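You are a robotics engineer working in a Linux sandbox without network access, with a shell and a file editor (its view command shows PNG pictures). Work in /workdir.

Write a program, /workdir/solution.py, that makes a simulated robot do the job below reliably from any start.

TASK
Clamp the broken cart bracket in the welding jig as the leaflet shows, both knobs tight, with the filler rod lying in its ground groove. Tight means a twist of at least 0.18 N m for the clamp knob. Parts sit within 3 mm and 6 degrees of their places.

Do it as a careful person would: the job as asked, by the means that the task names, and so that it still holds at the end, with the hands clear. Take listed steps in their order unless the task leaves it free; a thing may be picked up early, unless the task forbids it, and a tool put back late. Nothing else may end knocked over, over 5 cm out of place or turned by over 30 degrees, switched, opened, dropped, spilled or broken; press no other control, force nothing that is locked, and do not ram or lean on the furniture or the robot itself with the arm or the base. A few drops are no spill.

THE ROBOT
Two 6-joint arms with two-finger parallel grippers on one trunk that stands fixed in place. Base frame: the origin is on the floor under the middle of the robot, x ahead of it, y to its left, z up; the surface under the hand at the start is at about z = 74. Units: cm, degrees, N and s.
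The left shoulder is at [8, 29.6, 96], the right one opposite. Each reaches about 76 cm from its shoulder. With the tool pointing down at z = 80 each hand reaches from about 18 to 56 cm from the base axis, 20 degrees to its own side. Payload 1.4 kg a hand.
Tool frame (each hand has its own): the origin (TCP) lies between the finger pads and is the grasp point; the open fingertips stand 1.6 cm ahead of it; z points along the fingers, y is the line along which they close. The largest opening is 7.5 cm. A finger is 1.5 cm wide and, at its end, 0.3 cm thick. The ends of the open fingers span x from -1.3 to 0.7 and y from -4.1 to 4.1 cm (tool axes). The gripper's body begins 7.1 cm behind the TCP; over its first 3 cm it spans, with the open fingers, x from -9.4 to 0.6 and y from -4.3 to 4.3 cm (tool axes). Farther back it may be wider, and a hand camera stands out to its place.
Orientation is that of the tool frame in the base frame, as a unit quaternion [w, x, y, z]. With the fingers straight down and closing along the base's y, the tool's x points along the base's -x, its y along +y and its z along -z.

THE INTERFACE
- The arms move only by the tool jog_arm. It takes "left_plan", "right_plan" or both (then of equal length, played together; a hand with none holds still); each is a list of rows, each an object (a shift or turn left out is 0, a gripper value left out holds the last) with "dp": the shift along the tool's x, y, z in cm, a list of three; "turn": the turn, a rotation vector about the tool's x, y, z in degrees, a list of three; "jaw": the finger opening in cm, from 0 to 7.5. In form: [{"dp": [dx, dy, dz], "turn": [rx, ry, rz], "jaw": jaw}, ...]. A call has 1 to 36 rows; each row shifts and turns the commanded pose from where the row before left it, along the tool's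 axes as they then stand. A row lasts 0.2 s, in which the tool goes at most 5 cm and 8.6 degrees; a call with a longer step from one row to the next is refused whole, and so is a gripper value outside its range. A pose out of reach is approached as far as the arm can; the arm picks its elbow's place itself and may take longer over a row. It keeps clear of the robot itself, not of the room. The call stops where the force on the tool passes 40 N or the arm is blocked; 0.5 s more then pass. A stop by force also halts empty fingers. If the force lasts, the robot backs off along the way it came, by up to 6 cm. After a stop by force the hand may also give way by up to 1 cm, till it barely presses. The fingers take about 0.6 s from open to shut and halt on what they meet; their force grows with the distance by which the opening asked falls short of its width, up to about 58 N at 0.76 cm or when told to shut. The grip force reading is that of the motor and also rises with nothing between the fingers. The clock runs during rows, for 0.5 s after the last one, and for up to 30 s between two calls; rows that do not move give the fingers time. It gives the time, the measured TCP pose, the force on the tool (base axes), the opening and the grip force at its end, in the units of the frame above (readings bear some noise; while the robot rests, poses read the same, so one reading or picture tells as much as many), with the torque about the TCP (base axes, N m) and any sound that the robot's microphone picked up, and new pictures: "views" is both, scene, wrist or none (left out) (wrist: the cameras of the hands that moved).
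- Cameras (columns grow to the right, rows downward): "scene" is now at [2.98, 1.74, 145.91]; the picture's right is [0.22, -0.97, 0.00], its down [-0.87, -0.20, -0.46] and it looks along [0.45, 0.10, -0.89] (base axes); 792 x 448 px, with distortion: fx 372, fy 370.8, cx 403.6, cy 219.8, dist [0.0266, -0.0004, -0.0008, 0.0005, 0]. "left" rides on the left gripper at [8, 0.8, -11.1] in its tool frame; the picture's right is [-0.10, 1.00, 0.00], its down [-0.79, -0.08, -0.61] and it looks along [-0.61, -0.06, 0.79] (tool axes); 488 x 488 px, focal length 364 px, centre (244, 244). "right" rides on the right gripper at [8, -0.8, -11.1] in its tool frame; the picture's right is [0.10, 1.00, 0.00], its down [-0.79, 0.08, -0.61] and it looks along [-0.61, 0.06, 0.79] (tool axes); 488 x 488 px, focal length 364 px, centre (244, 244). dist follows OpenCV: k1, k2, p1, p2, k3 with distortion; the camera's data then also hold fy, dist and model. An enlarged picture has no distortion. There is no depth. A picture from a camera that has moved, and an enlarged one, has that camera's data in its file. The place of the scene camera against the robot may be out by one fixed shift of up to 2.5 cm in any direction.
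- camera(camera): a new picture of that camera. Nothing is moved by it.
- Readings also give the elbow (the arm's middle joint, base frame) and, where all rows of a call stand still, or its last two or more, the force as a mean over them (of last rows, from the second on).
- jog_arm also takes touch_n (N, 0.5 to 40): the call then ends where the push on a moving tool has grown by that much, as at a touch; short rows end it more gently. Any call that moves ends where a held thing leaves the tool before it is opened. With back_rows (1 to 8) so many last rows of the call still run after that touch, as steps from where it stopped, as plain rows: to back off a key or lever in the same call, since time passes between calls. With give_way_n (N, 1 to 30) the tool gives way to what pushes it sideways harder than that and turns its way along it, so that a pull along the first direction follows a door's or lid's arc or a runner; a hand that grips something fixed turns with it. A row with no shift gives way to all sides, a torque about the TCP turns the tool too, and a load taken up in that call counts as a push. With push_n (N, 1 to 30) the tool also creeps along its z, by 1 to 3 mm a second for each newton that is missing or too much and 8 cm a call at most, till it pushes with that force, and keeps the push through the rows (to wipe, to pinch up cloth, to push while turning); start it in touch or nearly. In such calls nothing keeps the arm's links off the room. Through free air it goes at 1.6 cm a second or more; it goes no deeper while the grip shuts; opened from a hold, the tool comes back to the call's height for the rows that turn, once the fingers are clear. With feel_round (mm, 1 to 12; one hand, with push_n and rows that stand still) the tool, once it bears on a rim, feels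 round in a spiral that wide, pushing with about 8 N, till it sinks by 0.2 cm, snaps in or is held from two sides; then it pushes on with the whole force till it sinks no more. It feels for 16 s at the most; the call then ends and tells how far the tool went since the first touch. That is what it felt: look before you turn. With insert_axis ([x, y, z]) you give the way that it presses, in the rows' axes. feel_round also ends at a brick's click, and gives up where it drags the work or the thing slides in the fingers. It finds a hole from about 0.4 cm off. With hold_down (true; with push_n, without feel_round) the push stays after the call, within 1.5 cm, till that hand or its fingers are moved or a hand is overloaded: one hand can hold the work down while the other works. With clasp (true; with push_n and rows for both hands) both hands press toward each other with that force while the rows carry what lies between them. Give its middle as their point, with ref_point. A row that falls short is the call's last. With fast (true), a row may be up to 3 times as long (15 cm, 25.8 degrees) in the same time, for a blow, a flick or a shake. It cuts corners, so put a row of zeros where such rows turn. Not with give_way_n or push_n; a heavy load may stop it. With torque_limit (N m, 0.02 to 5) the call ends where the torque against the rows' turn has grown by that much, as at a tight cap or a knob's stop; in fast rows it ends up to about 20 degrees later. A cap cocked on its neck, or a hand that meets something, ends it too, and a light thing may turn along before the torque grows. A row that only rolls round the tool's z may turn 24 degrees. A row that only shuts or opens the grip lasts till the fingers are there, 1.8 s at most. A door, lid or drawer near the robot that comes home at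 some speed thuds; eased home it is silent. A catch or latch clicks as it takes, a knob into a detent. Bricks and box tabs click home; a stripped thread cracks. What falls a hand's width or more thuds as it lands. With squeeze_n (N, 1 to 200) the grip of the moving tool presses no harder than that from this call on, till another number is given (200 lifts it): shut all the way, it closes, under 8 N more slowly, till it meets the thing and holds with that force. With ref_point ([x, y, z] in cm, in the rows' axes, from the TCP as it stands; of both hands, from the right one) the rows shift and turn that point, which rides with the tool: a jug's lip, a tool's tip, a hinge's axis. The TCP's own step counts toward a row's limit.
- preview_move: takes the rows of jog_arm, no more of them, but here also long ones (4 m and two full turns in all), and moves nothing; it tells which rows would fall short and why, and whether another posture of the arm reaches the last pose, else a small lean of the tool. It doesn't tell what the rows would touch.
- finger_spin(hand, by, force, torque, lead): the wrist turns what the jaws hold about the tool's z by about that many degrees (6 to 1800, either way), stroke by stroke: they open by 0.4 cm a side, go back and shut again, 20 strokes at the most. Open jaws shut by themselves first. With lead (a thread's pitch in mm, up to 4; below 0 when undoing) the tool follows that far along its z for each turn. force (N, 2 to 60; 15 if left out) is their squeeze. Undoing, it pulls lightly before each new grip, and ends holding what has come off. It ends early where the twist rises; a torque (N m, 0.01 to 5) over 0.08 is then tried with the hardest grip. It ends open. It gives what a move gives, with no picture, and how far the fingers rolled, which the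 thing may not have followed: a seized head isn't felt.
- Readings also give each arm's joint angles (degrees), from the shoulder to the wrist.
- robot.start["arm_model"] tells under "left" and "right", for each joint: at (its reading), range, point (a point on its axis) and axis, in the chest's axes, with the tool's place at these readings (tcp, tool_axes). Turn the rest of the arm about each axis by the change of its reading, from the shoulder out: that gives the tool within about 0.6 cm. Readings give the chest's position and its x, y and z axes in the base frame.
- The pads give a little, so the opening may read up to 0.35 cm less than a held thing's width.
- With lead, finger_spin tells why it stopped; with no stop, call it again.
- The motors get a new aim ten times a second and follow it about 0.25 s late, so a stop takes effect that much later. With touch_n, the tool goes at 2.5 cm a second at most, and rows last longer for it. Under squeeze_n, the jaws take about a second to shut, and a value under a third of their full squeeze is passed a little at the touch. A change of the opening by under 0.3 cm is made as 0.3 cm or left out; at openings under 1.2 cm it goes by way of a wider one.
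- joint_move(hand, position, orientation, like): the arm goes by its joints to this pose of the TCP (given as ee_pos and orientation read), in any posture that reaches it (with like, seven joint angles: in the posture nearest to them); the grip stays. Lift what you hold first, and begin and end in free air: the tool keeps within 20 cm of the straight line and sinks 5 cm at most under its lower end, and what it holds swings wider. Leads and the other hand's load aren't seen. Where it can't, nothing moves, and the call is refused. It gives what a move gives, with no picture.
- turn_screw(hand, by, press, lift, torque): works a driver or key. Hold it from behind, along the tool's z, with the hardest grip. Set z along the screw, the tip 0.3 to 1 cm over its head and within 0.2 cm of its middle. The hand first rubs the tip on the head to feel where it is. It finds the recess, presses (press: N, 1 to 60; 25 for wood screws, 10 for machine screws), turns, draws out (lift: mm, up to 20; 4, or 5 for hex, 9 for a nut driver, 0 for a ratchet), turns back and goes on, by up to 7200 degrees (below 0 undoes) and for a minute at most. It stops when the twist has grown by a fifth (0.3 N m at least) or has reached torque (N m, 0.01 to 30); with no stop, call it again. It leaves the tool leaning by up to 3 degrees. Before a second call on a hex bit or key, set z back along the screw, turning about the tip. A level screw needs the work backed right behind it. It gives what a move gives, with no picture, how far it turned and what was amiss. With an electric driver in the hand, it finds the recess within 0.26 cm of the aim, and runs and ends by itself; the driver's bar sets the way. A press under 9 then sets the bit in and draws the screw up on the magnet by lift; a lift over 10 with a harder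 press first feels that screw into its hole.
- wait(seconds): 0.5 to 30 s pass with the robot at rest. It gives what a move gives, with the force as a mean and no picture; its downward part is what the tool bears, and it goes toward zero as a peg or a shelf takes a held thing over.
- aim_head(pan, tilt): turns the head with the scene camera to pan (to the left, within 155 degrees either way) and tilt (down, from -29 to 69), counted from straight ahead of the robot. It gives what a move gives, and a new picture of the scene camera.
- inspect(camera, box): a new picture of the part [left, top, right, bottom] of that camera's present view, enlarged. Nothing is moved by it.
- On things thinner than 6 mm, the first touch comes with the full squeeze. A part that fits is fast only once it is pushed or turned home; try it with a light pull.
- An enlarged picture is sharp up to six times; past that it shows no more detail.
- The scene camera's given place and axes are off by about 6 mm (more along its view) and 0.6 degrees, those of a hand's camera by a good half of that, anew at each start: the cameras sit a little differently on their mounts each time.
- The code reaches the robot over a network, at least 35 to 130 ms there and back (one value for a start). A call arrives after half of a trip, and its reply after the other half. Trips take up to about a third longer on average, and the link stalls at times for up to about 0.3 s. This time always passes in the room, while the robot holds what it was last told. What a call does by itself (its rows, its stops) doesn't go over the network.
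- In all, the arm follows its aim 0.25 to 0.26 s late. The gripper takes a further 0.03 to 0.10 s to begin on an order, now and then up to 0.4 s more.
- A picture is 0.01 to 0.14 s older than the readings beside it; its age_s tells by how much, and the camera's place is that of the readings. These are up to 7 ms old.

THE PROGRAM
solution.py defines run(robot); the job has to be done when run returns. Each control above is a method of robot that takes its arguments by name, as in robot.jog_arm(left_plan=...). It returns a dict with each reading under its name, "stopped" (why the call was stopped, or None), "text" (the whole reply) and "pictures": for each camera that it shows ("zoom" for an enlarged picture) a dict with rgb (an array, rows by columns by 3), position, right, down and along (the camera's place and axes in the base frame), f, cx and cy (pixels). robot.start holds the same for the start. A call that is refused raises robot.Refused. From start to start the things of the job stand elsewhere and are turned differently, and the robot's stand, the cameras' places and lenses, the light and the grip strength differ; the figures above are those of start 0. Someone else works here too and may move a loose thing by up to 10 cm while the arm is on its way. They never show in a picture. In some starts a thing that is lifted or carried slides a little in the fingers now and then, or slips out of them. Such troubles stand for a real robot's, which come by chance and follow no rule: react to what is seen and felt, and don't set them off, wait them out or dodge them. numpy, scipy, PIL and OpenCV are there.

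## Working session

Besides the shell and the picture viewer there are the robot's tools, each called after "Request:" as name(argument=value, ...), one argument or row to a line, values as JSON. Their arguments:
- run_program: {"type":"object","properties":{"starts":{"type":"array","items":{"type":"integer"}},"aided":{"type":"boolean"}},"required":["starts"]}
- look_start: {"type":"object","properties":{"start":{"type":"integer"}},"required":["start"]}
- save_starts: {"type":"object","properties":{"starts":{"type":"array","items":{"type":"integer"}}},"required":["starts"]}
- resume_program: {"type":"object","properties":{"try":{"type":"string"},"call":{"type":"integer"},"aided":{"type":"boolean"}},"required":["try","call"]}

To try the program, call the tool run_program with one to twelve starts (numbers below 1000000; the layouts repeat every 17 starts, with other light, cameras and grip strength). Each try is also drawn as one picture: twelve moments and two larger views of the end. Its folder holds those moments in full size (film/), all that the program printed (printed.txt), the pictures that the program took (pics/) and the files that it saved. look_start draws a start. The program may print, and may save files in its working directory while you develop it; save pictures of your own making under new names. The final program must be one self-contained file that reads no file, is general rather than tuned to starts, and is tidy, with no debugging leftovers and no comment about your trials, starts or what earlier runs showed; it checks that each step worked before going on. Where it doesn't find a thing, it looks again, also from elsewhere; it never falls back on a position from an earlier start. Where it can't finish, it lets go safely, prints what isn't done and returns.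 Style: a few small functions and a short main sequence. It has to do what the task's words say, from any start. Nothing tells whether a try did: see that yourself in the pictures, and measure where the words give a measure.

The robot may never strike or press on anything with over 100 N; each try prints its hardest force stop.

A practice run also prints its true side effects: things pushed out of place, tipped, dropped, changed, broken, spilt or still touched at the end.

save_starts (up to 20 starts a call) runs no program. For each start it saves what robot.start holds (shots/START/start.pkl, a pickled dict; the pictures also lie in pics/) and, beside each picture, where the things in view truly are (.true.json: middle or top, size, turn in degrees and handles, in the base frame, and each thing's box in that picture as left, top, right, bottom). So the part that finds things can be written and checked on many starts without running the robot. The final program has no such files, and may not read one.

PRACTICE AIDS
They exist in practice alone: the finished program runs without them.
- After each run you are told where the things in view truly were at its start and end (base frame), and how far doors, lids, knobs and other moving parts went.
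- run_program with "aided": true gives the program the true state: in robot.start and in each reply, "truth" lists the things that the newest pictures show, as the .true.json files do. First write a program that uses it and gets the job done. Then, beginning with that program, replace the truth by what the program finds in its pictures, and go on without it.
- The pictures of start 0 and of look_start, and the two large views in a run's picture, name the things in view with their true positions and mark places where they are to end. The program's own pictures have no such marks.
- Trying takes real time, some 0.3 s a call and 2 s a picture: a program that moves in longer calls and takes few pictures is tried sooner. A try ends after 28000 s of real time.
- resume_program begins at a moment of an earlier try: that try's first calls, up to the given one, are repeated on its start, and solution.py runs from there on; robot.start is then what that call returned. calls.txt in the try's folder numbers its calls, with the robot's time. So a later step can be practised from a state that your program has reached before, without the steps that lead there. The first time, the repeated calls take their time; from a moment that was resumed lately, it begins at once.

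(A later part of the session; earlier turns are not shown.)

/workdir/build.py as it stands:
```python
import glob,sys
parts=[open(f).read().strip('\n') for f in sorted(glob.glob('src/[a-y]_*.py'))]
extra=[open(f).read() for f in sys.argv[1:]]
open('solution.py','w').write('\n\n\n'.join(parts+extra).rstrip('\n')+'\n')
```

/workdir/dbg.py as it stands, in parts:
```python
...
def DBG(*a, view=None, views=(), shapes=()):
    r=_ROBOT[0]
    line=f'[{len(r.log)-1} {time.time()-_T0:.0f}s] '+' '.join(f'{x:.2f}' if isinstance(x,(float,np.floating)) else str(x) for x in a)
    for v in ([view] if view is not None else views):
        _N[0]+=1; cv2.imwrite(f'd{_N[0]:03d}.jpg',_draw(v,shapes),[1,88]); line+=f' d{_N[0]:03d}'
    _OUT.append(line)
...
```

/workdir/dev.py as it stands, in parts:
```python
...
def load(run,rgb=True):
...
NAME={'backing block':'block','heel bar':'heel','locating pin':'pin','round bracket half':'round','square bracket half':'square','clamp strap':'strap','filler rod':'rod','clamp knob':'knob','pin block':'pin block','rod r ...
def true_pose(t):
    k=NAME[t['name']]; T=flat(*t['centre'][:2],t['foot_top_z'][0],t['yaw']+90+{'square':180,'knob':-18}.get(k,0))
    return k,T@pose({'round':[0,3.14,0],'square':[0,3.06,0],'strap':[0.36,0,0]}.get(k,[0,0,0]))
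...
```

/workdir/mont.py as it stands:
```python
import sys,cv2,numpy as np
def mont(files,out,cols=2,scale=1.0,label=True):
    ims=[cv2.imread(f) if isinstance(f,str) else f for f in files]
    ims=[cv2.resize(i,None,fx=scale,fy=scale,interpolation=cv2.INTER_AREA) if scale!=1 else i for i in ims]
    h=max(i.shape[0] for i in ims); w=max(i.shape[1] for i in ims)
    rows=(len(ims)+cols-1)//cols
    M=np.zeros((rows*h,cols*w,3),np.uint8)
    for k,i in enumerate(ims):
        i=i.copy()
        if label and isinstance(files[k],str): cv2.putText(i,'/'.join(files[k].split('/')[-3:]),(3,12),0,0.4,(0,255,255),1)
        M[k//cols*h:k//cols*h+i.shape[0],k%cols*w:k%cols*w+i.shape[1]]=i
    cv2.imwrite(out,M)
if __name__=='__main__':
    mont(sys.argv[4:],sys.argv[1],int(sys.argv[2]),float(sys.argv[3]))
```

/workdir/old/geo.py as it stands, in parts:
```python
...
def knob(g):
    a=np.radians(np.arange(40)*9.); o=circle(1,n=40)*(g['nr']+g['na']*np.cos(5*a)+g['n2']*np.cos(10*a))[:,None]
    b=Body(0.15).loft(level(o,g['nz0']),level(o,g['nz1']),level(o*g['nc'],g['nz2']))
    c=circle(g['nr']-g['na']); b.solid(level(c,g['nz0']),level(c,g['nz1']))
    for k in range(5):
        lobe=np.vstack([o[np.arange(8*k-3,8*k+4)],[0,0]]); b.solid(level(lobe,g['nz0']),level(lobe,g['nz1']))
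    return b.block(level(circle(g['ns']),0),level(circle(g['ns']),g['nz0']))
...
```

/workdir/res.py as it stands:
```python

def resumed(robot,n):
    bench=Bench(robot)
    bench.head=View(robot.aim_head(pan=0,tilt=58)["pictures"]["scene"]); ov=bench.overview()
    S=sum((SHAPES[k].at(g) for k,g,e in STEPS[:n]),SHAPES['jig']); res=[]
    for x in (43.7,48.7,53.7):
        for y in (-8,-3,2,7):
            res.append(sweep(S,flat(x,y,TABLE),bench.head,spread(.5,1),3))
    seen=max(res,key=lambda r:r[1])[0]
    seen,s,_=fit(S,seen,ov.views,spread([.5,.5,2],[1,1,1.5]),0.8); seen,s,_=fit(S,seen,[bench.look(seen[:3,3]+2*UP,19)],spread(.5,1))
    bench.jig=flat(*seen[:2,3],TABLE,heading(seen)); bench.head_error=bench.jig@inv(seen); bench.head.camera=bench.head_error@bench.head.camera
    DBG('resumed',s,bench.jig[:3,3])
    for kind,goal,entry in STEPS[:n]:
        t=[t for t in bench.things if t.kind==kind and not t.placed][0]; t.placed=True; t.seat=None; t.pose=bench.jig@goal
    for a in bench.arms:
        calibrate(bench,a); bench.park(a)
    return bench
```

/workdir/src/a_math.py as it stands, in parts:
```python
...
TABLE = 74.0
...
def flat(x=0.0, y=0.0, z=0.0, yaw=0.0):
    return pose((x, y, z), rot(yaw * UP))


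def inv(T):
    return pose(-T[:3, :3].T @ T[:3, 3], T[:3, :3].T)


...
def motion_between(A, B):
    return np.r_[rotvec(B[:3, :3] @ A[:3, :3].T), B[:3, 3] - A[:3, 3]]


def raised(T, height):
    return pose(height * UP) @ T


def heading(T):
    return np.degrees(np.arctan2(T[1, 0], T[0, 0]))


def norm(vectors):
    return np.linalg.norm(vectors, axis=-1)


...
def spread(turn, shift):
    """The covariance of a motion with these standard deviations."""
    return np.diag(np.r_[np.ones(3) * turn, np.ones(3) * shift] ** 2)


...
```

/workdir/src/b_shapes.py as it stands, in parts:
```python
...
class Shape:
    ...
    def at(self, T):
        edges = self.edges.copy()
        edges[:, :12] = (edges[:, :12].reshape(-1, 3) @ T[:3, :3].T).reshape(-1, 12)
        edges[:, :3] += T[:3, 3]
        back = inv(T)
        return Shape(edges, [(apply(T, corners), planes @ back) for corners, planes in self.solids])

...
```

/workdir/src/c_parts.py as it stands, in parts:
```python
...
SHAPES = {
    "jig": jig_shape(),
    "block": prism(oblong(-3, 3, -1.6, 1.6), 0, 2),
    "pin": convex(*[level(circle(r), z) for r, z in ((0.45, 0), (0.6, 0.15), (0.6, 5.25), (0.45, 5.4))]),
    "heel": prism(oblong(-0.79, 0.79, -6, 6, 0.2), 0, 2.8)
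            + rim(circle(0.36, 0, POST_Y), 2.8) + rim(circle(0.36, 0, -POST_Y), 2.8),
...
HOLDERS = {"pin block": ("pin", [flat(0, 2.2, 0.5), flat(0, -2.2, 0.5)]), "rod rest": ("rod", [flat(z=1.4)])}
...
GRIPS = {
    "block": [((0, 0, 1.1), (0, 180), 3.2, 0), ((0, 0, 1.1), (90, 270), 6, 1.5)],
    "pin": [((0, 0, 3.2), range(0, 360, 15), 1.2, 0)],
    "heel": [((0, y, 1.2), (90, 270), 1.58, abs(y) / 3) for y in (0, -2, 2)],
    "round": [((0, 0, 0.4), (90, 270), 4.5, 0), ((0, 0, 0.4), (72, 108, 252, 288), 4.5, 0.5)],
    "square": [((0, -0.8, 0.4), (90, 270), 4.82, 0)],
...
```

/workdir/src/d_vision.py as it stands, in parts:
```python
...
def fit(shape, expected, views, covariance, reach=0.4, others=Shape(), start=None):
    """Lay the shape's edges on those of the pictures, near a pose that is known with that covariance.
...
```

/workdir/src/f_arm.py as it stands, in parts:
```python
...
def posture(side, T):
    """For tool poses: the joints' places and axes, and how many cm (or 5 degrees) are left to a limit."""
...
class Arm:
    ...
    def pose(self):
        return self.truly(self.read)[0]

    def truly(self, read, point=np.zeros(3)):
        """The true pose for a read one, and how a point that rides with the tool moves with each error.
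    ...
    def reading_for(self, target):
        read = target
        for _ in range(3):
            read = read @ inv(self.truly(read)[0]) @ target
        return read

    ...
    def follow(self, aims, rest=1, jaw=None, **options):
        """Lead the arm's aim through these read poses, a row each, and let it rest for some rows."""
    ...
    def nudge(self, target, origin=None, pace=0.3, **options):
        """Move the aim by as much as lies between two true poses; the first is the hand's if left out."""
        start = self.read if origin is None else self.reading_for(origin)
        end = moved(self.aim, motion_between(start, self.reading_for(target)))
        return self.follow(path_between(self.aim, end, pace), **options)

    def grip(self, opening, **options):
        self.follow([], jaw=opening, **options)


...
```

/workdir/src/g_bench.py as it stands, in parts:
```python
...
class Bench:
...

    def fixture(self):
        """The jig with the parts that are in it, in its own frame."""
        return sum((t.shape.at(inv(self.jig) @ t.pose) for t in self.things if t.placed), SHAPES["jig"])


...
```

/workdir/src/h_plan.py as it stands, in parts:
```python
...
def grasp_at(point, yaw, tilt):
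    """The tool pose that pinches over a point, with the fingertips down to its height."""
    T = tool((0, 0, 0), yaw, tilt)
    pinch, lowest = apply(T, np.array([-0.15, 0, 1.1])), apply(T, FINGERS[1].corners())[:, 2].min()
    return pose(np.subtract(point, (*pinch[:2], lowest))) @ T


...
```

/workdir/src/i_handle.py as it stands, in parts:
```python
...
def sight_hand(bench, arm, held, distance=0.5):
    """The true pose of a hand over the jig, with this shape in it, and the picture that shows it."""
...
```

```bash
cd /workdir && cat > src/j_knob.py <<'E'
# ---------------------------------------------------------------- the knobs

PITCH, STROKE = 0.125, 72


def swing(arm, seat, hold, angles, drop=0.0, step=7.0, **options):
    """Turn the hand about the axis of a knob from one angle to another, following its thread down."""
    shares = np.linspace(0, 1, int(abs(angles[1] - angles[0]) / step) + 2)
    poses = [seat @ flat(z=-drop * s, yaw=angles[0] + s * (angles[1] - angles[0])) @ inv(hold) for s in shares]
    return arm.follow([arm.aim] + [arm.reading_for(T) for T in poses[1:]], **options)


def sight_knob(bench, arm, knob):
    """Measure how far a knob is screwed on, and its heading. Gives the hand's true pose."""
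    hand, own = sight_hand(bench, arm, knob.shape.at(inv(arm.pose) @ knob.pose))
    seen, score, _ = fit(knob.shape, knob.pose, [own], spread([0.3, 0.3, 8], [0.02, 0.02, 0.2]), 0.3, bench.fixture(knob).at(bench.jig))
    DBG('   knob', score, motion_between(knob.pose, seen), seen[2, 3] - TABLE, view=own, shapes=[knob.shape.at(seen)])
    knob.pose = flat(*knob.pose[:2, 3], seen[2, 3], heading(seen))
    return hand
E
python3 - <<'E'
s=open('src/g_bench.py').read()
s=s.replace("def fixture(self):","def fixture(self, without=None):").replace("for t in self.things if t.placed), SHAPES","for t in self.things if t.placed and t is not without),\n                   SHAPES")
open('src/g_bench.py','w').write(s)
s=open('x4.py').read()
s=s[:s.index("    axis=")]+'''    t.pose=flat(*end[:2,3],TABLE+6.1,heading(hand@hold)); hold=inv(g); drop=PITCH*STROKE/360
    def turn(a,b,**k):
        start=arm.pose; ok=swing(arm,seat,hold,(a,b),**k); DBG('   turn',ok,motion_between(seat@flat(yaw=b)@inv(hold),arm.pose),arm.force,arm.moment,arm.opening); return ok
    for k in range(40):
        if k%5==0:
            if k: hand=sight_knob(bench,arm,t)
            else: hand,_=sight_hand(bench,arm,t.shape.at(hold))
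            seat=arm.pose@inv(hand)@t.pose
            if k: arm.nudge(seat@inv(hold))
            else: arm.nudge(seat@inv(hold),arm.truly(arm.aim)[0])
            arm.aim=arm.reading_for(seat@inv(hold))
        ok=turn(0,-72,drop=drop,torque_limit=0.15,jaw=0)
        seat=raised(seat,-drop); t.pose=raised(t.pose,-drop)
        if not ok: break
        turn(-72,0,jaw=5)
    DBG(k)
    for lim in (0.25,0.25,0.4,0.6,0.9,1.3,2):
        a=heading(inv(seat)@arm.pose@hold); arm.grip(5)
        if a<-35: turn(a,a+72,jaw=5); a+=72
        seat=seat@flat(yaw=a); t.pose=t.pose@flat(yaw=a); DBG('LIM',lim,a)
        hand=sight_knob(bench,arm,t); seat=arm.pose@inv(hand)@t.pose; arm.nudge(seat@inv(hold)); arm.aim=arm.reading_for(seat@inv(hold))
        turn(0,-40,step=1.5,torque_limit=lim,jaw=0); DBG([l for l in robot.log[-1][2]['text'].split(chr(10)) if 'sound' in l or 'hear' in l])
    arm.grip(5); arm.nudge(raised(arm.pose,6))
'''
open('x4.py','w').write(s)
E
python3 build.py dbg.py res.py x4.py
```

```text
(no output)
```

Request:
resume_program(
  try="015_start15",
  call=402,
)

```text
start 15: the program ran to its end; ended at 708 s after 257 calls; force stops 0; side effects: none; picture: runs/019_start15/film.png
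truly, at the start (base frame, cm): backing block middle [37.3, 20.6, 75.0], turned -6.0 degrees; heel bar middle [28.1, -33.4, 75.4], turned 13.0 degrees; locating pin middle [58.6, 19.6, 77.2], turned -70.0 degrees; round bracket half middle [28.9, -1.4, 75.0], turned -77.0 degrees; square bracket half middle [28.5, -43.7, 75.0], turned -166.0 degrees; clamp strap middle [29.8, 10.1, 74.5], turned -171.0 degrees; clamp strap middle [43.2, 11.0, 74.5], turned -59.0 degrees; filler rod middle [26.6, -19.5, 75.6], turned -68.0 degrees; clamp knob middle [29.9, -11.7, 75.1], turned 1.0 degrees; clamp knob middle [51.8, -34.0, 75.1], turned 97.0 degrees; rod rest middle [26.6, -19.5, 74.8], turned -68.0 degrees; pin block middle [57.8, 21.7, 75.1], turned -70.0 degrees
truly, at the end (base frame, cm): backing block middle [42.6, -8.0, 75.4], turned 90.0 degrees; heel bar middle [48.3, -8.1, 77.0], turned 90.0 degrees; locating pin middle [42.5, -16.5, 77.1], turned -105.0 degrees; locating pin middle [42.5, 0.5, 77.1], turned -105.0 degrees; round bracket half middle [42.5, -2.5, 77.4], turned -90.0 degrees; square bracket half middle [42.6, -13.5, 77.4], turned -90.0 degrees; clamp strap middle [45.4, -3.8, 78.9], turned -91.0 degrees; clamp strap middle [45.4, -12.2, 78.9], turned -90.0 degrees; filler rod middle [26.6, -19.5, 75.6], turned -68.0 degrees; clamp knob middle [45.6, -3.9, 80.5], turned -114.0 degrees; clamp knob middle [51.8, -34.0, 75.1], turned 97.0 degrees; rod rest middle [26.6, -19.5, 74.8], turned -68.0 degrees; weld set-up leaflet middle [74.0, -3.4, 87.3], turned -95.0 degrees; pin block middle [57.7, 21.7, 75.1], turned -70.0 degrees
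```

```bash
cd /workdir && grep -E " knob " runs/019_start15/dbg.txt | cut -c1-150| sed 's/  */ /g'; tail -66 runs/019_start15/dbg.txt | cut -c1-160 | sed 's/  */ /g' | grep -vE "short| knob |\[\]$"
```

```text
[46 47s] found knob 0.76 (array([ 30.82, -12.06]), 1)
[46 48s] found knob 0.71 (array([ 52.8 , -35.05]), 24)
[143 70s] STEP knob right 0.01 [ 30.53 -12.49 76.63 54.91 20. -0. ] [46.63 -4.69 82.05 38.09 20. 0. ]
[146 73s] locate knob 0.58 [-0.54 0.04 -0.95 0.03 0.11 -0.01] d017
[148 74s] locate knob 0.56 [-0.25 -0.16 -0.18 -0.01 0. 0.01] d018
[176 110s] knob 0.64 [ 0.03 0.27 5.96 0.04 -0.02 0.03] 6.01 d021
[188 130s] knob 0.61 [-0.08 0.23 2.41 0.03 -0.01 -0. ] 5.88 d022
[200 151s] knob 0.57 [ 0.26 0.14 1.16 0.03 -0.02 -0.01] 5.75 d023
[212 172s] knob 0.58 [-0.06 0.17 1.89 0.02 -0.01 0.01] 5.63 d024
[224 195s] knob 0.56 [ 0.07 0.23 3.52 0.02 -0.02 -0.02] 5.49 d025
[229 202s] knob 0.54 [-0.23 0.15 -0.59 0.01 -0. 0. ] 5.47 d026
[233 208s] knob 0.56 [-0.05 0.17 0.03 0.02 -0.01 0.01] 5.48 d027
[237 213s] knob 0.57 [-0.25 0.19 -0.04 0.03 -0.01 -0. ] 5.48 d028
[241 222s] knob 0.65 [-0.43 0.26 0.7 0.03 -0. -0.01] 5.47 d029
[245 232s] knob 0.64 [-0.26 0.21 0.36 0.01 -0.01 0.02] 5.49 d030
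[249 242s] knob 0.63 [-0.22 -0.01 1.27 -0.01 0.01 -0.04] 5.45 d031
[253 254s] knob 0.59 [ 0.18 -0.35 14.19 -0.01 -0.03 -0.03] 5.42 d032
[202 153s] turn True [ 0.07 -0.19 0.29 0.2 0.07 0.02] [-0.5 -1.8 -1.1] [ 0.09 -0.02 -0.02] 3.25
[203 155s] turn True [-0.01 -0.06 -0.14 -0.01 0.06 0.04] [1.6 0.1 0.4] [0.04 0.04 0.02] 5.05
[204 157s] turn True [ 0.04 -0.3 0.51 0.14 0.06 0.02] [ 1.7 1.3 -0.2] [-0.13 0.21 0.03] 3.25
[205 158s] turn True [ 0.14 -0.28 0.16 0.02 0.04 0.02] [1.2 0.3 0.1] [-0.01 0. 0. ] 5.05
[206 161s] turn True [ 0.17 -0.04 0.29 0.16 0.1 0.01] [ 1.2 -0.3 1. ] [0.24 0.12 0.01] 3.22
[207 163s] turn True [-0.11 -0.11 -0.23 0.02 0.1 0.07] [-1. -1.4 -0.2] [-0.02 0.02 0.02] 5.02
[208 166s] turn True [-0.01 -0.31 0.05 0.18 0.08 0.05] [-0.9 -2.4 -0.5] [ 0.21 -0.22 0.01] 3.25
[209 167s] turn True [-0.29 -0.32 0.07 0.04 0.09 0.02] [1.1 0.6 0.3] [-0.02 -0.02 -0.02] 5.05
[210 170s] turn True [-0.06 -0.64 0.5 0.17 0.1 0.03] [4. 1.1 2.5] [-0.31 0.29 0.07] 3.22
[211 172s] turn True [ 0.07 0.02 -0.12 -0.05 0.2 -0.01] [ 1.9 0.5 -0.5] [0. 0.04 0.02] 5.02
[214 176s] turn True [ 0.11 -0.35 0.91 0.12 -0.04 -0.02] [1.7 0.7 0.3] [-0.34 0.17 0.01] 3.25
[215 177s] turn True [-0.23 0.09 0.15 0.1 -0.01 0.1 ] [ 1.8 1.5 -0.3] [0.01 0. 0.01] 5.05
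[216 180s] turn True [-0.15 -0.01 0.85 0.09 -0.05 -0. ] [-2. -0.5 -0.2] [-0.21 -0.03 0.03] 3.25
[217 181s] turn True [-0.24 -0.05 -0.03 0.08 0.05 0.08] [-1.8 -0.5 -0.3] [-0.03 -0.02 -0.01] 5.05
[218 184s] turn True [-0.2 -0.39 0.63 0.11 0.09 0.01] [-2.3 -2. -1.7] [ 0.21 -0.37 -0.01] 3.22
[219 186s] turn True [-0.17 0.03 -0.02 -0.1 0.07 0.04] [-0.9 -0.9 0.7] [ 0.01 0.01 -0.01] 5.02
[220 189s] turn True [-0.4 -0.29 1.06 0.08 0.07 0.04] [-1.3 0. 0.9] [-0.12 0. 0.03] 3.25
[221 190s] turn True [-0.26 -0.1 0.29 -0.01 0.14 0.03] [-0.1 -0.2 0. ] [-0.01 0.02 0. ] 5.05
[222 193s] turn True [-0.45 -0.41 0.7 0.17 0.13 0.01] [ 1.7 0.9 -0.1] [-0.12 0.01 0. ] 3.25
[223 194s] turn True [ 0.07 -0.19 -0.21 0.1 0.08 0.12] [-0.3 -0.1 0.1] [-0.04 0.01 -0.02] 5.05
[226 200s] stop jog_arm stopped in row 13 (right hand): the torque grew by the amount asked; the commanded pose is now the measured one
[226 200s] turn False [ 0.02 0.08 1.76 -0.01 0.09 -0.05] [-0.6 -0.8 -0.1] [ 0.04 0.13 -0.03] 3.25
[226 200s] 25
[228 201s] turn True [-0.09 -0.22 -0.17 0.01 0.01 0.04] [-1.2 -0.5 -0.5] [ 0. -0.02 -0.02] 5.05
[228 201s] LIM 0.25 1.76
[231 207s] stop jog_arm stopped in row 7 (right hand): the torque grew by the amount asked; the commanded pose is now the measured one
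[231 207s] turn False [-0.36 -0.13 34.67 0.15 -0.1 -0.1 ] [-0.4 -0.3 -0.8] [ 0.11 -0.16 -0.03] 3.25
[232 207s] LIM 0.25 -5.32
[235 212s] stop jog_arm stopped in row 5 (right hand): the torque grew by the amount asked; the commanded pose is now the measured one
[235 212s] turn False [ 0.32 0.05 37.32 0.2 -0.12 0.03] [-0.8 -0.6 0.5] [ 0.12 -0.07 0.01] 3.22
[236 212s] LIM 0.40 -2.68
[239 221s] stop jog_arm stopped in row 13 (right hand): the torque grew by the amount asked; the commanded pose is now the measured one
[239 221s] turn False [-0.05 -0.24 26.6 0.1 -0.14 0.04] [-0.9 -0.4 -1. ] [ 0.13 -0.03 -0.08] 3.25
[240 222s] LIM 0.60 -13.40
[243 230s] stop jog_arm stopped in row 13 (right hand): the torque grew by the amount asked; the commanded pose is now the measured one
[243 230s] turn False [-0.56 -0.29 28.21 0.08 -0.2 -0.04] [ 0. -0.3 0.3] [ 0. -0.07 -0.03] 3.25
[244 231s] LIM 0.90 -11.78
[247 241s] stop jog_arm stopped in row 20 (right hand): the torque grew by the amount asked; the commanded pose is now the measured one
[247 241s] turn False [-0.2 -0.17 18.91 0.2 -0.21 0.04] [-2.6 0.5 -0.2] [-0.08 -0.14 -0.17] 3.25
[248 242s] LIM 1.30 -21.08
[251 253s] turn True [-0.43 0.58 5.52 -0.17 -0.06 -0.08] [-0.8 -2.6 -0.1] [0.06 0.05 0.79] 3.28
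[252 254s] LIM 2 -34.49
[255 266s] turn True [-0.14 1.31 3.1 -0.33 -0.1 -0.1 ] [-1.4 -3.5 0.4] [ 0.35 -0.05 0.68] 3.25
[257 267s] spent {'camera': (36, 20), 'aim_head': (1, 1), 'inspect': (12, 8), 'jog_arm': (109, 199), 'preview_move': (99, 14)}
```

```bash
cd /workdir
python3 - <<'E'
from dev import *
L=load('019_start15',False)
print(set(l.split(':')[0] for e in L if isinstance(e[2],dict) for l in e[2].get('text','').split('\n')))
import glob
for s in range(17):
    th={}
    for f in glob.glob(f'shots/{s}/pics/*.true.json'):
        d=json.load(open(f)); d=d if isinstance(d,list) else d.get('things',d)
        for t in d:
            if t['name'] in NAME: th[(t['name'],round(t['centre'][0]),round(t['centre'][1]))]=t
    out=[]
    for t in th.values():
        k,T=true_pose(t)
        if k in HOLDERS: continue
        G=np.array([T@grasp_at(p,y,tl) for p,ys,w,c in GRIPS[k] for y in ys for tl in range(-30,46,5)])
        sp=max(posture(side,G)[2].max() for side in (1,-1))
        if sp<2.0:
            c=np.array(t['centre'][:2]); b=np.array([6,30*np.sign(c[1])]); az=np.degrees(np.arctan2(*(c-b)[::-1]))
            y0=GRIPS[k][0][1][0]
            out.append(f"{k}{c} r={norm(c-b):.1f} off={(heading(T)+y0-az+90)%180-90:.0f} sp={sp:.1f}")
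    print(s,len(th),'; '.join(out))
E
```

```text
{'2.71 times; it has an f, cx and cy of its own', 'left_width', '2.75 times; it has an f, cx and cy of its own', 'right_wrist_force', 'right_orientation', 'right_width', '1.40 times; it has an f, cx and cy of its own', 'right hand would fall short', 'left_moment', 'clock', 'head pan, tilt', '2.74 times; it has an f, cx and cy of its own', "left joints allow a turn about the tool's z of", '1.65 times; it has an f, cx and cy of its own', 'stopped in row 7 (right hand)', '4.40 times; it has an f, cx and cy of its own', 'stopped in row 5 (right hand)', 'right_mean force', 'left_elbow', 'taken', 'left_ee_pos', 'left hand would fall short', 'stopped in row 20 (right hand)', '2.70 times; it has an f, cx and cy of its own', 'right_grasp_force', 'left_wrist_force', 'left_grasp_force', 'right_joint angles', 'every row is in reach', 'right_moment', 'stopped in row 13 (right hand)', 'left_orientation', 'chest axes', 'left_joint angles', '5.65 times; it has an f, cx and cy of its own', "right joints allow a turn about the tool's z of", 'chest position', 'left_mean force', 'right_elbow', 'right_ee_pos'}
0 12 square[ 63.1 -30.6] r=57.1 off=69 sp=0.9
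1 13 square[59.5  2.6] r=60.1 off=-69 sp=0.4
2 13 strap[73.3 22.4] r=67.7 off=21 sp=-0.7
3 13 
4 12 
5 13 
6 13 
7 12 square[ 62. -28.] r=56.0 off=83 sp=-2.1
8 11 heel[ 63.8 -17.6] r=59.1 off=74 sp=-2.8; square[61.7 -2.9] r=61.9 off=-88 sp=-0.3
9 13 strap[64.3 17.1] r=59.7 off=88 sp=-6.2
10 13 heel[ 68.2 -35.8] r=62.5 off=86 sp=-8.9
11 12 
12 13 
13 11 knob[ 75.7 -21.7] r=70.2 off=-76 sp=-1.8
14 13 
15 12 
16 13 
```

```bash
cd /workdir && ls && ls src && wc -l src/*
```

```text
build.py
dbg.py
dev.py
mont.py
old
pics
res.py
runs
shots
solution.py
src
start0
t1.py
t10.py
t11.py
t2.py
t3.py
t4.py
t5.py
t6.py
t7.py
t8.py
t9.py
v
x1.py
x2.py
x3.py
x4.py
a_math.py
b_shapes.py
c_parts.py
d_vision.py
e_survey.py
f_arm.py
g_bench.py
h_plan.py
i_handle.py
j_knob.py
   91 src/a_math.py
   97 src/b_shapes.py
  113 src/c_parts.py
  157 src/d_vision.py
   85 src/e_survey.py
  173 src/f_arm.py
  134 src/g_bench.py
  134 src/h_plan.py
  144 src/i_handle.py
   19 src/j_knob.py
 1147 total
```

```bash
cd /workdir && cat src/a_math.py src/b_shapes.py src/c_parts.py
```

```text
"""Sets up the broken cart bracket in the welding jig, in the order that the leaflet shows.

Lengths are in cm and angles in degrees. A pose is a 4 x 4 matrix; a motion is six numbers, a
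rotation vector and a shift. Everything is measured by fitting edge models of the parts to pictures.
"""
import itertools

import cv2
import numpy as np
from scipy import ndimage
from scipy.spatial import ConvexHull
from scipy.spatial.transform import Rotation

TABLE = 74.0
SIDE = {"left": 1.0, "right": -1.0}
UP = np.array([0.0, 0.0, 1.0])
DOWN = np.diag([-1.0, 1.0, -1.0])


class Trouble(Exception):
    """A step that did not work."""


# ---------------------------------------------------------------- poses

def rot(vector):
    return cv2.Rodrigues(np.radians(np.asarray(vector, float)))[0]


def rotvec(R):
    return Rotation.from_matrix(R).as_rotvec(degrees=True)


def pose(place=(0, 0, 0), R=None):
    T = np.eye(4)
    T[:3, 3] = place
    if R is not None:
        T[:3, :3] = R
    return T


def flat(x=0.0, y=0.0, z=0.0, yaw=0.0):
    return pose((x, y, z), rot(yaw * UP))


def inv(T):
    return pose(-T[:3, :3].T @ T[:3, 3], T[:3, :3].T)


def apply(T, points):
    return points @ T[:3, :3].T + T[:3, 3]


def moved(T, motion):
    return pose(T[:3, 3] + motion[3:], rot(motion[:3]) @ T[:3, :3])


def motion_between(A, B):
    return np.r_[rotvec(B[:3, :3] @ A[:3, :3].T), B[:3, 3] - A[:3, 3]]


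def raised(T, height):
    return pose(height * UP) @ T


def heading(T):
    return np.degrees(np.arctan2(T[1, 0], T[0, 0]))


def norm(vectors):
    return np.linalg.norm(vectors, axis=-1)


def unit(vectors):
    return vectors / np.maximum(norm(vectors), 1e-9)[..., None]


def spread(turn, shift):
    """The covariance of a motion with these standard deviations."""
    return np.diag(np.r_[np.ones(3) * turn, np.ones(3) * shift] ** 2)


def tool(place, yaw=0.0, tilt=0.0, lean=0.0):
    """A tool pose: pointing down, leant sideways, tilted away from its camera, then turned."""
    return pose(place, rot([0, 0, yaw]) @ rot([0, -tilt, 0]) @ rot([lean, 0, 0]) @ DOWN)


def tool_numbers(T):
    """The place, yaw, tilt and lean of a tool pose."""
    angles = Rotation.from_matrix(T[:3, :3] @ DOWN).as_euler("ZYX", degrees=True)
    return np.r_[T[:3, 3], angles * [1, -1, 1]]
# ---------------------------------------------------------------- shapes

def circle(radius, x=0.0, y=0.0, angles=np.arange(0, 360, 15.0)):
    return np.c_[x + radius * np.cos(np.radians(angles)), y + radius * np.sin(np.radians(angles))]


def oblong(x0, x1, y0, y1, corner=0.0):
    middles = [(x1 - corner, y1 - corner), (x0 + corner, y1 - corner),
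               (x0 + corner, y0 + corner), (x1 - corner, y0 + corner)]
    arc = np.linspace(0, 90, 5 if corner else 1)
    return np.vstack([circle(corner, x, y, arc + 90 * i) for i, (x, y) in enumerate(middles)])


def level(outline, z):
    return np.c_[outline, np.full(len(outline), z)]


class Shape:
    """Points along the edges of a thing, and the convex solids that it is made of.

    A row of `edges` holds a place, the edge's direction, the normals of its two faces, whether it
    is a sharp crease, and the length that it stands for. A solid is its corners and its planes.
    """

    def __init__(self, edges=np.zeros((0, 14)), solids=()):
        self.edges, self.solids = edges, list(solids)

    def __add__(self, other):
        return Shape(np.vstack([self.edges, other.edges]), self.solids + other.solids)

    def at(self, T):
        edges = self.edges.copy()
        edges[:, :12] = (edges[:, :12].reshape(-1, 3) @ T[:3, :3].T).reshape(-1, 12)
        edges[:, :3] += T[:3, 3]
        back = inv(T)
        return Shape(edges, [(apply(T, corners), planes @ back) for corners, planes in self.solids])

    def corners(self):
        return np.vstack([corners for corners, _ in self.solids])

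    def middle(self):
        return (self.corners().min(0) + self.corners().max(0)) / 2

    def hides(self, points, eye, margin):
        """Which points lie behind the shape, grown by the margin, as seen from the eye."""
        hidden = np.zeros(len(points), bool)
        sight = unit(points - eye)
        for corners, planes in self.solids:
            middle = corners.mean(0)
            miss = (middle - eye) @ (middle - eye) - (sight @ (middle - eye)) ** 2
            near = np.flatnonzero(~hidden & (miss < (norm(corners - middle).max() + 0.3) ** 2))
            outside = points[near] @ planes[:, :3].T + planes[:, 3] - margin
            rate = (eye - points[near]) @ planes[:, :3].T + 1e-9
            crossing = -outside / rate
            hidden[near] = np.where(rate < 0, crossing, 0).max(1) < np.where(rate > 0, crossing, 1).min(1)
        return hidden


def edge(a, b, face, other_face, crease=True, spacing=0.15):
    length = norm(b - a)
    count = int(length / spacing) + 1
    places = a + np.outer((np.arange(count) + 0.5) / count, b - a)
    return np.c_[places, np.tile(np.r_[unit(b - a), face, other_face, crease, length / count], (count, 1))]


def skin(*rings, foot=True):
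    """The edges of a surface through closed rings, from the lowest to the highest."""
    bands = [unit(np.cross(np.roll(a, -1, 0) - a, b - a)) for a, b in zip(rings, rings[1:])]
    count = len(rings[0])
    faces = [np.tile(-UP, (count, 1)), *bands, np.tile(UP, (count, 1))]
    rows = []
    for (k, ring), i in itertools.product(enumerate(rings), range(count)):
        face, above, beside = faces[k][i], faces[k + 1][i], faces[k][i - 1]
        if k or foot:
            rows.append(edge(ring[i], ring[(i + 1) % count], face, above, face @ above < 0.8))
        if k:
            rows.append(edge(rings[k - 1][i], ring[i], face, beside, face @ beside < 0.7))
    return Shape(np.vstack(rows))


def solid(*rings):
    corners = np.vstack(rings)
    return Shape(solids=[(corners, np.unique(ConvexHull(corners).equations.round(4), axis=0))])


def convex(*rings, foot=True):
    return skin(*rings, foot=foot) + solid(*rings)


def prism(outline, bottom, top, foot=True):
    return convex(level(outline, bottom), level(outline, top), foot=foot)


def rim(outline, z):
    """The edge of a hole in a level face."""
    ring = level(outline, z)
    return Shape(np.vstack([edge(a, b, UP, UP) for a, b in zip(ring, np.roll(ring, -1, 0))]))
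# ---------------------------------------------------------------- the jig and its parts

PLATE, BOSS = 1.65, 2.34                      # heights of the jig's plate and of its bosses
PIN_X, PIN_Y = -1.15, 8.6
STUD_X, DOWEL_X, POST_Y = 2.07, 4.7, 4.245
STUD_TOP, DOWEL_TOP = 6.23, 5.95


def post(radius, tip_radius, taper, x, y, bottom, top):
    return convex(level(circle(radius, x, y), bottom), level(circle(radius, x, y), top - taper),
                  level(circle(tip_radius, x, y), top), foot=False)


def jig_shape():
    shape = prism(oblong(-6.7, 6.7, -13.62, 13.62, 0.6), 0, PLATE) + rim(oblong(-4.3, 1.95, -1.7, 1.7), PLATE)
    for s in (1, -1):
        shape += prism(circle(1.525, PIN_X, s * PIN_Y), PLATE, BOSS, foot=False)
        shape += rim(circle(0.66, PIN_X, s * PIN_Y), BOSS)
        shape += post(0.39, 0.3, 0.1, STUD_X, s * POST_Y, PLATE, STUD_TOP)
        shape += post(0.3, 0.15, 0.25, DOWEL_X, s * POST_Y, PLATE, DOWEL_TOP)
    return shape


def half_shape(head):
    """Half of the bracket: a head around the origin, and a bevelled shank along -y."""
    def rings(outline):
        return [level(np.vstack([outline, [-1.47, -length], [1.47, -length]]), z)
                for length, z in ((8.55, 0), (8.55, 1.585), (8.13, 2))]

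    return (skin(*rings(head)) + rim(circle(0.66), 2) + solid(level(head, 0), level(head, 2))
            + solid(*rings([[1.47, 0], [-1.47, 0]])))


def knob_shape():
    angles = np.arange(0, 360, 9.0)
    star = circle(1, angles=angles) * (1.637 + 0.193 * np.cos(np.radians(5 * angles)))[:, None]
    shape = skin(level(star, 1.15), level(star, 2.07), level(0.872 * star, 2.3)) + prism(circle(0.88), 0, 1.15)
    for k in range(5):
        lobe = np.vstack([star[np.arange(8 * k - 4, 8 * k + 5)], [0, 0]])
        shape += solid(level(lobe, 1.15), level(lobe, 2.07), level(0.872 * lobe, 2.3))
    return shape


def rest_shape():
    shape = prism(oblong(-3.4, 3.4, -1.5, 1.5), 0, 0.3)
    for x in (-2.22, 2.22):
        shape += prism(oblong(x - 0.4, x + 0.4, -1.5, 1.5), 0.3, 1.4, foot=False)
        for y in (-0.5, 0.5):
            shape += prism(oblong(x - 0.4, x + 0.4, y - 0.15, y + 0.15), 1.4, 1.7, foot=False)
    return shape


def finger_shape(s):
    rings = [level(oblong(-0.706 - 0.728 * (1.644 - z), front, *sorted([s * 0.03, s * (0.03 + thick)])), z)
             for z, front, thick in ((-5, 0.6, 2.35), (-1.127, 0.614, 0.714), (1.644, 0.554, 0.265))]
    shape = skin(*rings, foot=False) + solid(*rings[:2]) + solid(*rings[1:])
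    shape.edges[:, 12] = 0
    return shape


SQUARE = oblong(-2.41, 2.41, -2.03, 2.42, 0.43)
SHAPES = {
    "jig": jig_shape(),
    "block": prism(oblong(-3, 3, -1.6, 1.6), 0, 2),
    "pin": convex(*[level(circle(r), z) for r, z in ((0.45, 0), (0.6, 0.15), (0.6, 5.25), (0.45, 5.4))]),
    "heel": prism(oblong(-0.79, 0.79, -6, 6, 0.2), 0, 2.8)
            + rim(circle(0.36, 0, POST_Y), 2.8) + rim(circle(0.36, 0, -POST_Y), 2.8),
    "round": half_shape(circle(2.25, angles=np.linspace(-49.2, 229.2, 32))),
    "square": half_shape(np.vstack([[1.47, -2.03], SQUARE[15:], SQUARE[:15], [-1.47, -2.03]])),
    "strap": prism(oblong(-4.24, 3.52, -1.08, 1.08, 0.385), 0, 1)
             + rim(circle(0.47), 1) + rim(circle(0.37, DOWEL_X - STUD_X), 1),
    "knob": knob_shape(),
    "rod": prism(circle(0.25), -3.5, 3.5).at(pose((0, 0, 0.25), rot([0, 90, 0]))),
    "pin block": prism(oblong(-2, 2, -4.2, 4.2), 0, 2.3),
    "rod rest": rest_shape(),
}
PERIOD = {"block": 180, "pin": 15, "heel": 180, "knob": 72, "rod": 180, "pin block": 180, "rod rest": 180}
COLOUR = {"block": "copper", "heel": "blue", "strap": "red"}
HOLDERS = {"pin block": ("pin", [flat(0, 2.2, 0.5), flat(0, -2.2, 0.5)]), "rod rest": ("rod", [flat(z=1.4)])}
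# Where the fingertips take a part, the headings of the tool there, the width between them, and a cost.
GRIPS = {
    "block": [((0, 0, 1.1), (0, 180), 3.2, 0), ((0, 0, 1.1), (90, 270), 6, 1.5)],
    "pin": [((0, 0, 3.2), range(0, 360, 15), 1.2, 0)],
    "heel": [((0, y, 1.2), (90, 270), 1.58, abs(y) / 3) for y in (0, -2, 2)],
    "round": [((0, 0, 0.4), (90, 270), 4.5, 0), ((0, 0, 0.4), (72, 108, 252, 288), 4.5, 0.5)],
    "square": [((0, -0.8, 0.4), (90, 270), 4.82, 0)],
    "strap": [((0, 0, 0.2), (0, 180), 2.16, 0)],
    "knob": [((0, 0, 0.9), range(-90, 270, 36), 3.3, 0)],
    "rod": [((0, 0, 0.05), (0, 180), 0.5, 0)],
}
# The leaflet's steps: a part, its pose in the jig, and the height at which it first meets the jig.
STEPS = [
    ("block", flat(-1.17, 0, 0.34), PLATE),
    ("pin", flat(PIN_X, -PIN_Y, 0.4), BOSS),
    ("pin", flat(PIN_X, PIN_Y, 0.4), BOSS),
    ("heel", flat(DOWEL_X, 0, PLATE), DOWEL_TOP),
    ("round", flat(PIN_X, PIN_Y, BOSS), 5.8),
    ("square", flat(PIN_X, -PIN_Y, BOSS, 180), 5.8),
    ("strap", flat(STUD_X, POST_Y, 4.42), STUD_TOP),
    ("strap", flat(STUD_X, -POST_Y, 4.42), STUD_TOP),
    ("knob", flat(STUD_X, POST_Y, 5.42), STUD_TOP),
    ("knob", flat(STUD_X, -POST_Y, 5.42), STUD_TOP),
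    ("rod", flat(PIN_X, 0, 3.97), 4.34),
]
FINGERS = {s: finger_shape(s) for s in (1, -1)}
PALM = (solid(level(oblong(-5.6, 0.6, -4.3, 4.3), -5), level(oblong(-9.4, 0.6, -4.3, 4.3), -7.1),
              level(oblong(-9.4, 0.6, -5, 5), -12))
        + solid(level(circle(3.6, -4.4), -12), level(circle(3.6, -4.4), -20)))
CAMERA_BOX = solid(level(oblong(1, 10.5, -2.8, 2.8), -13.5), level(oblong(6, 10.5, -2.8, 2.8), -9))


def fingers(opening):
    return FINGERS[1].at(pose((0, opening / 2, 0))) + FINGERS[-1].at(pose((0, -opening / 2, 0)))
```

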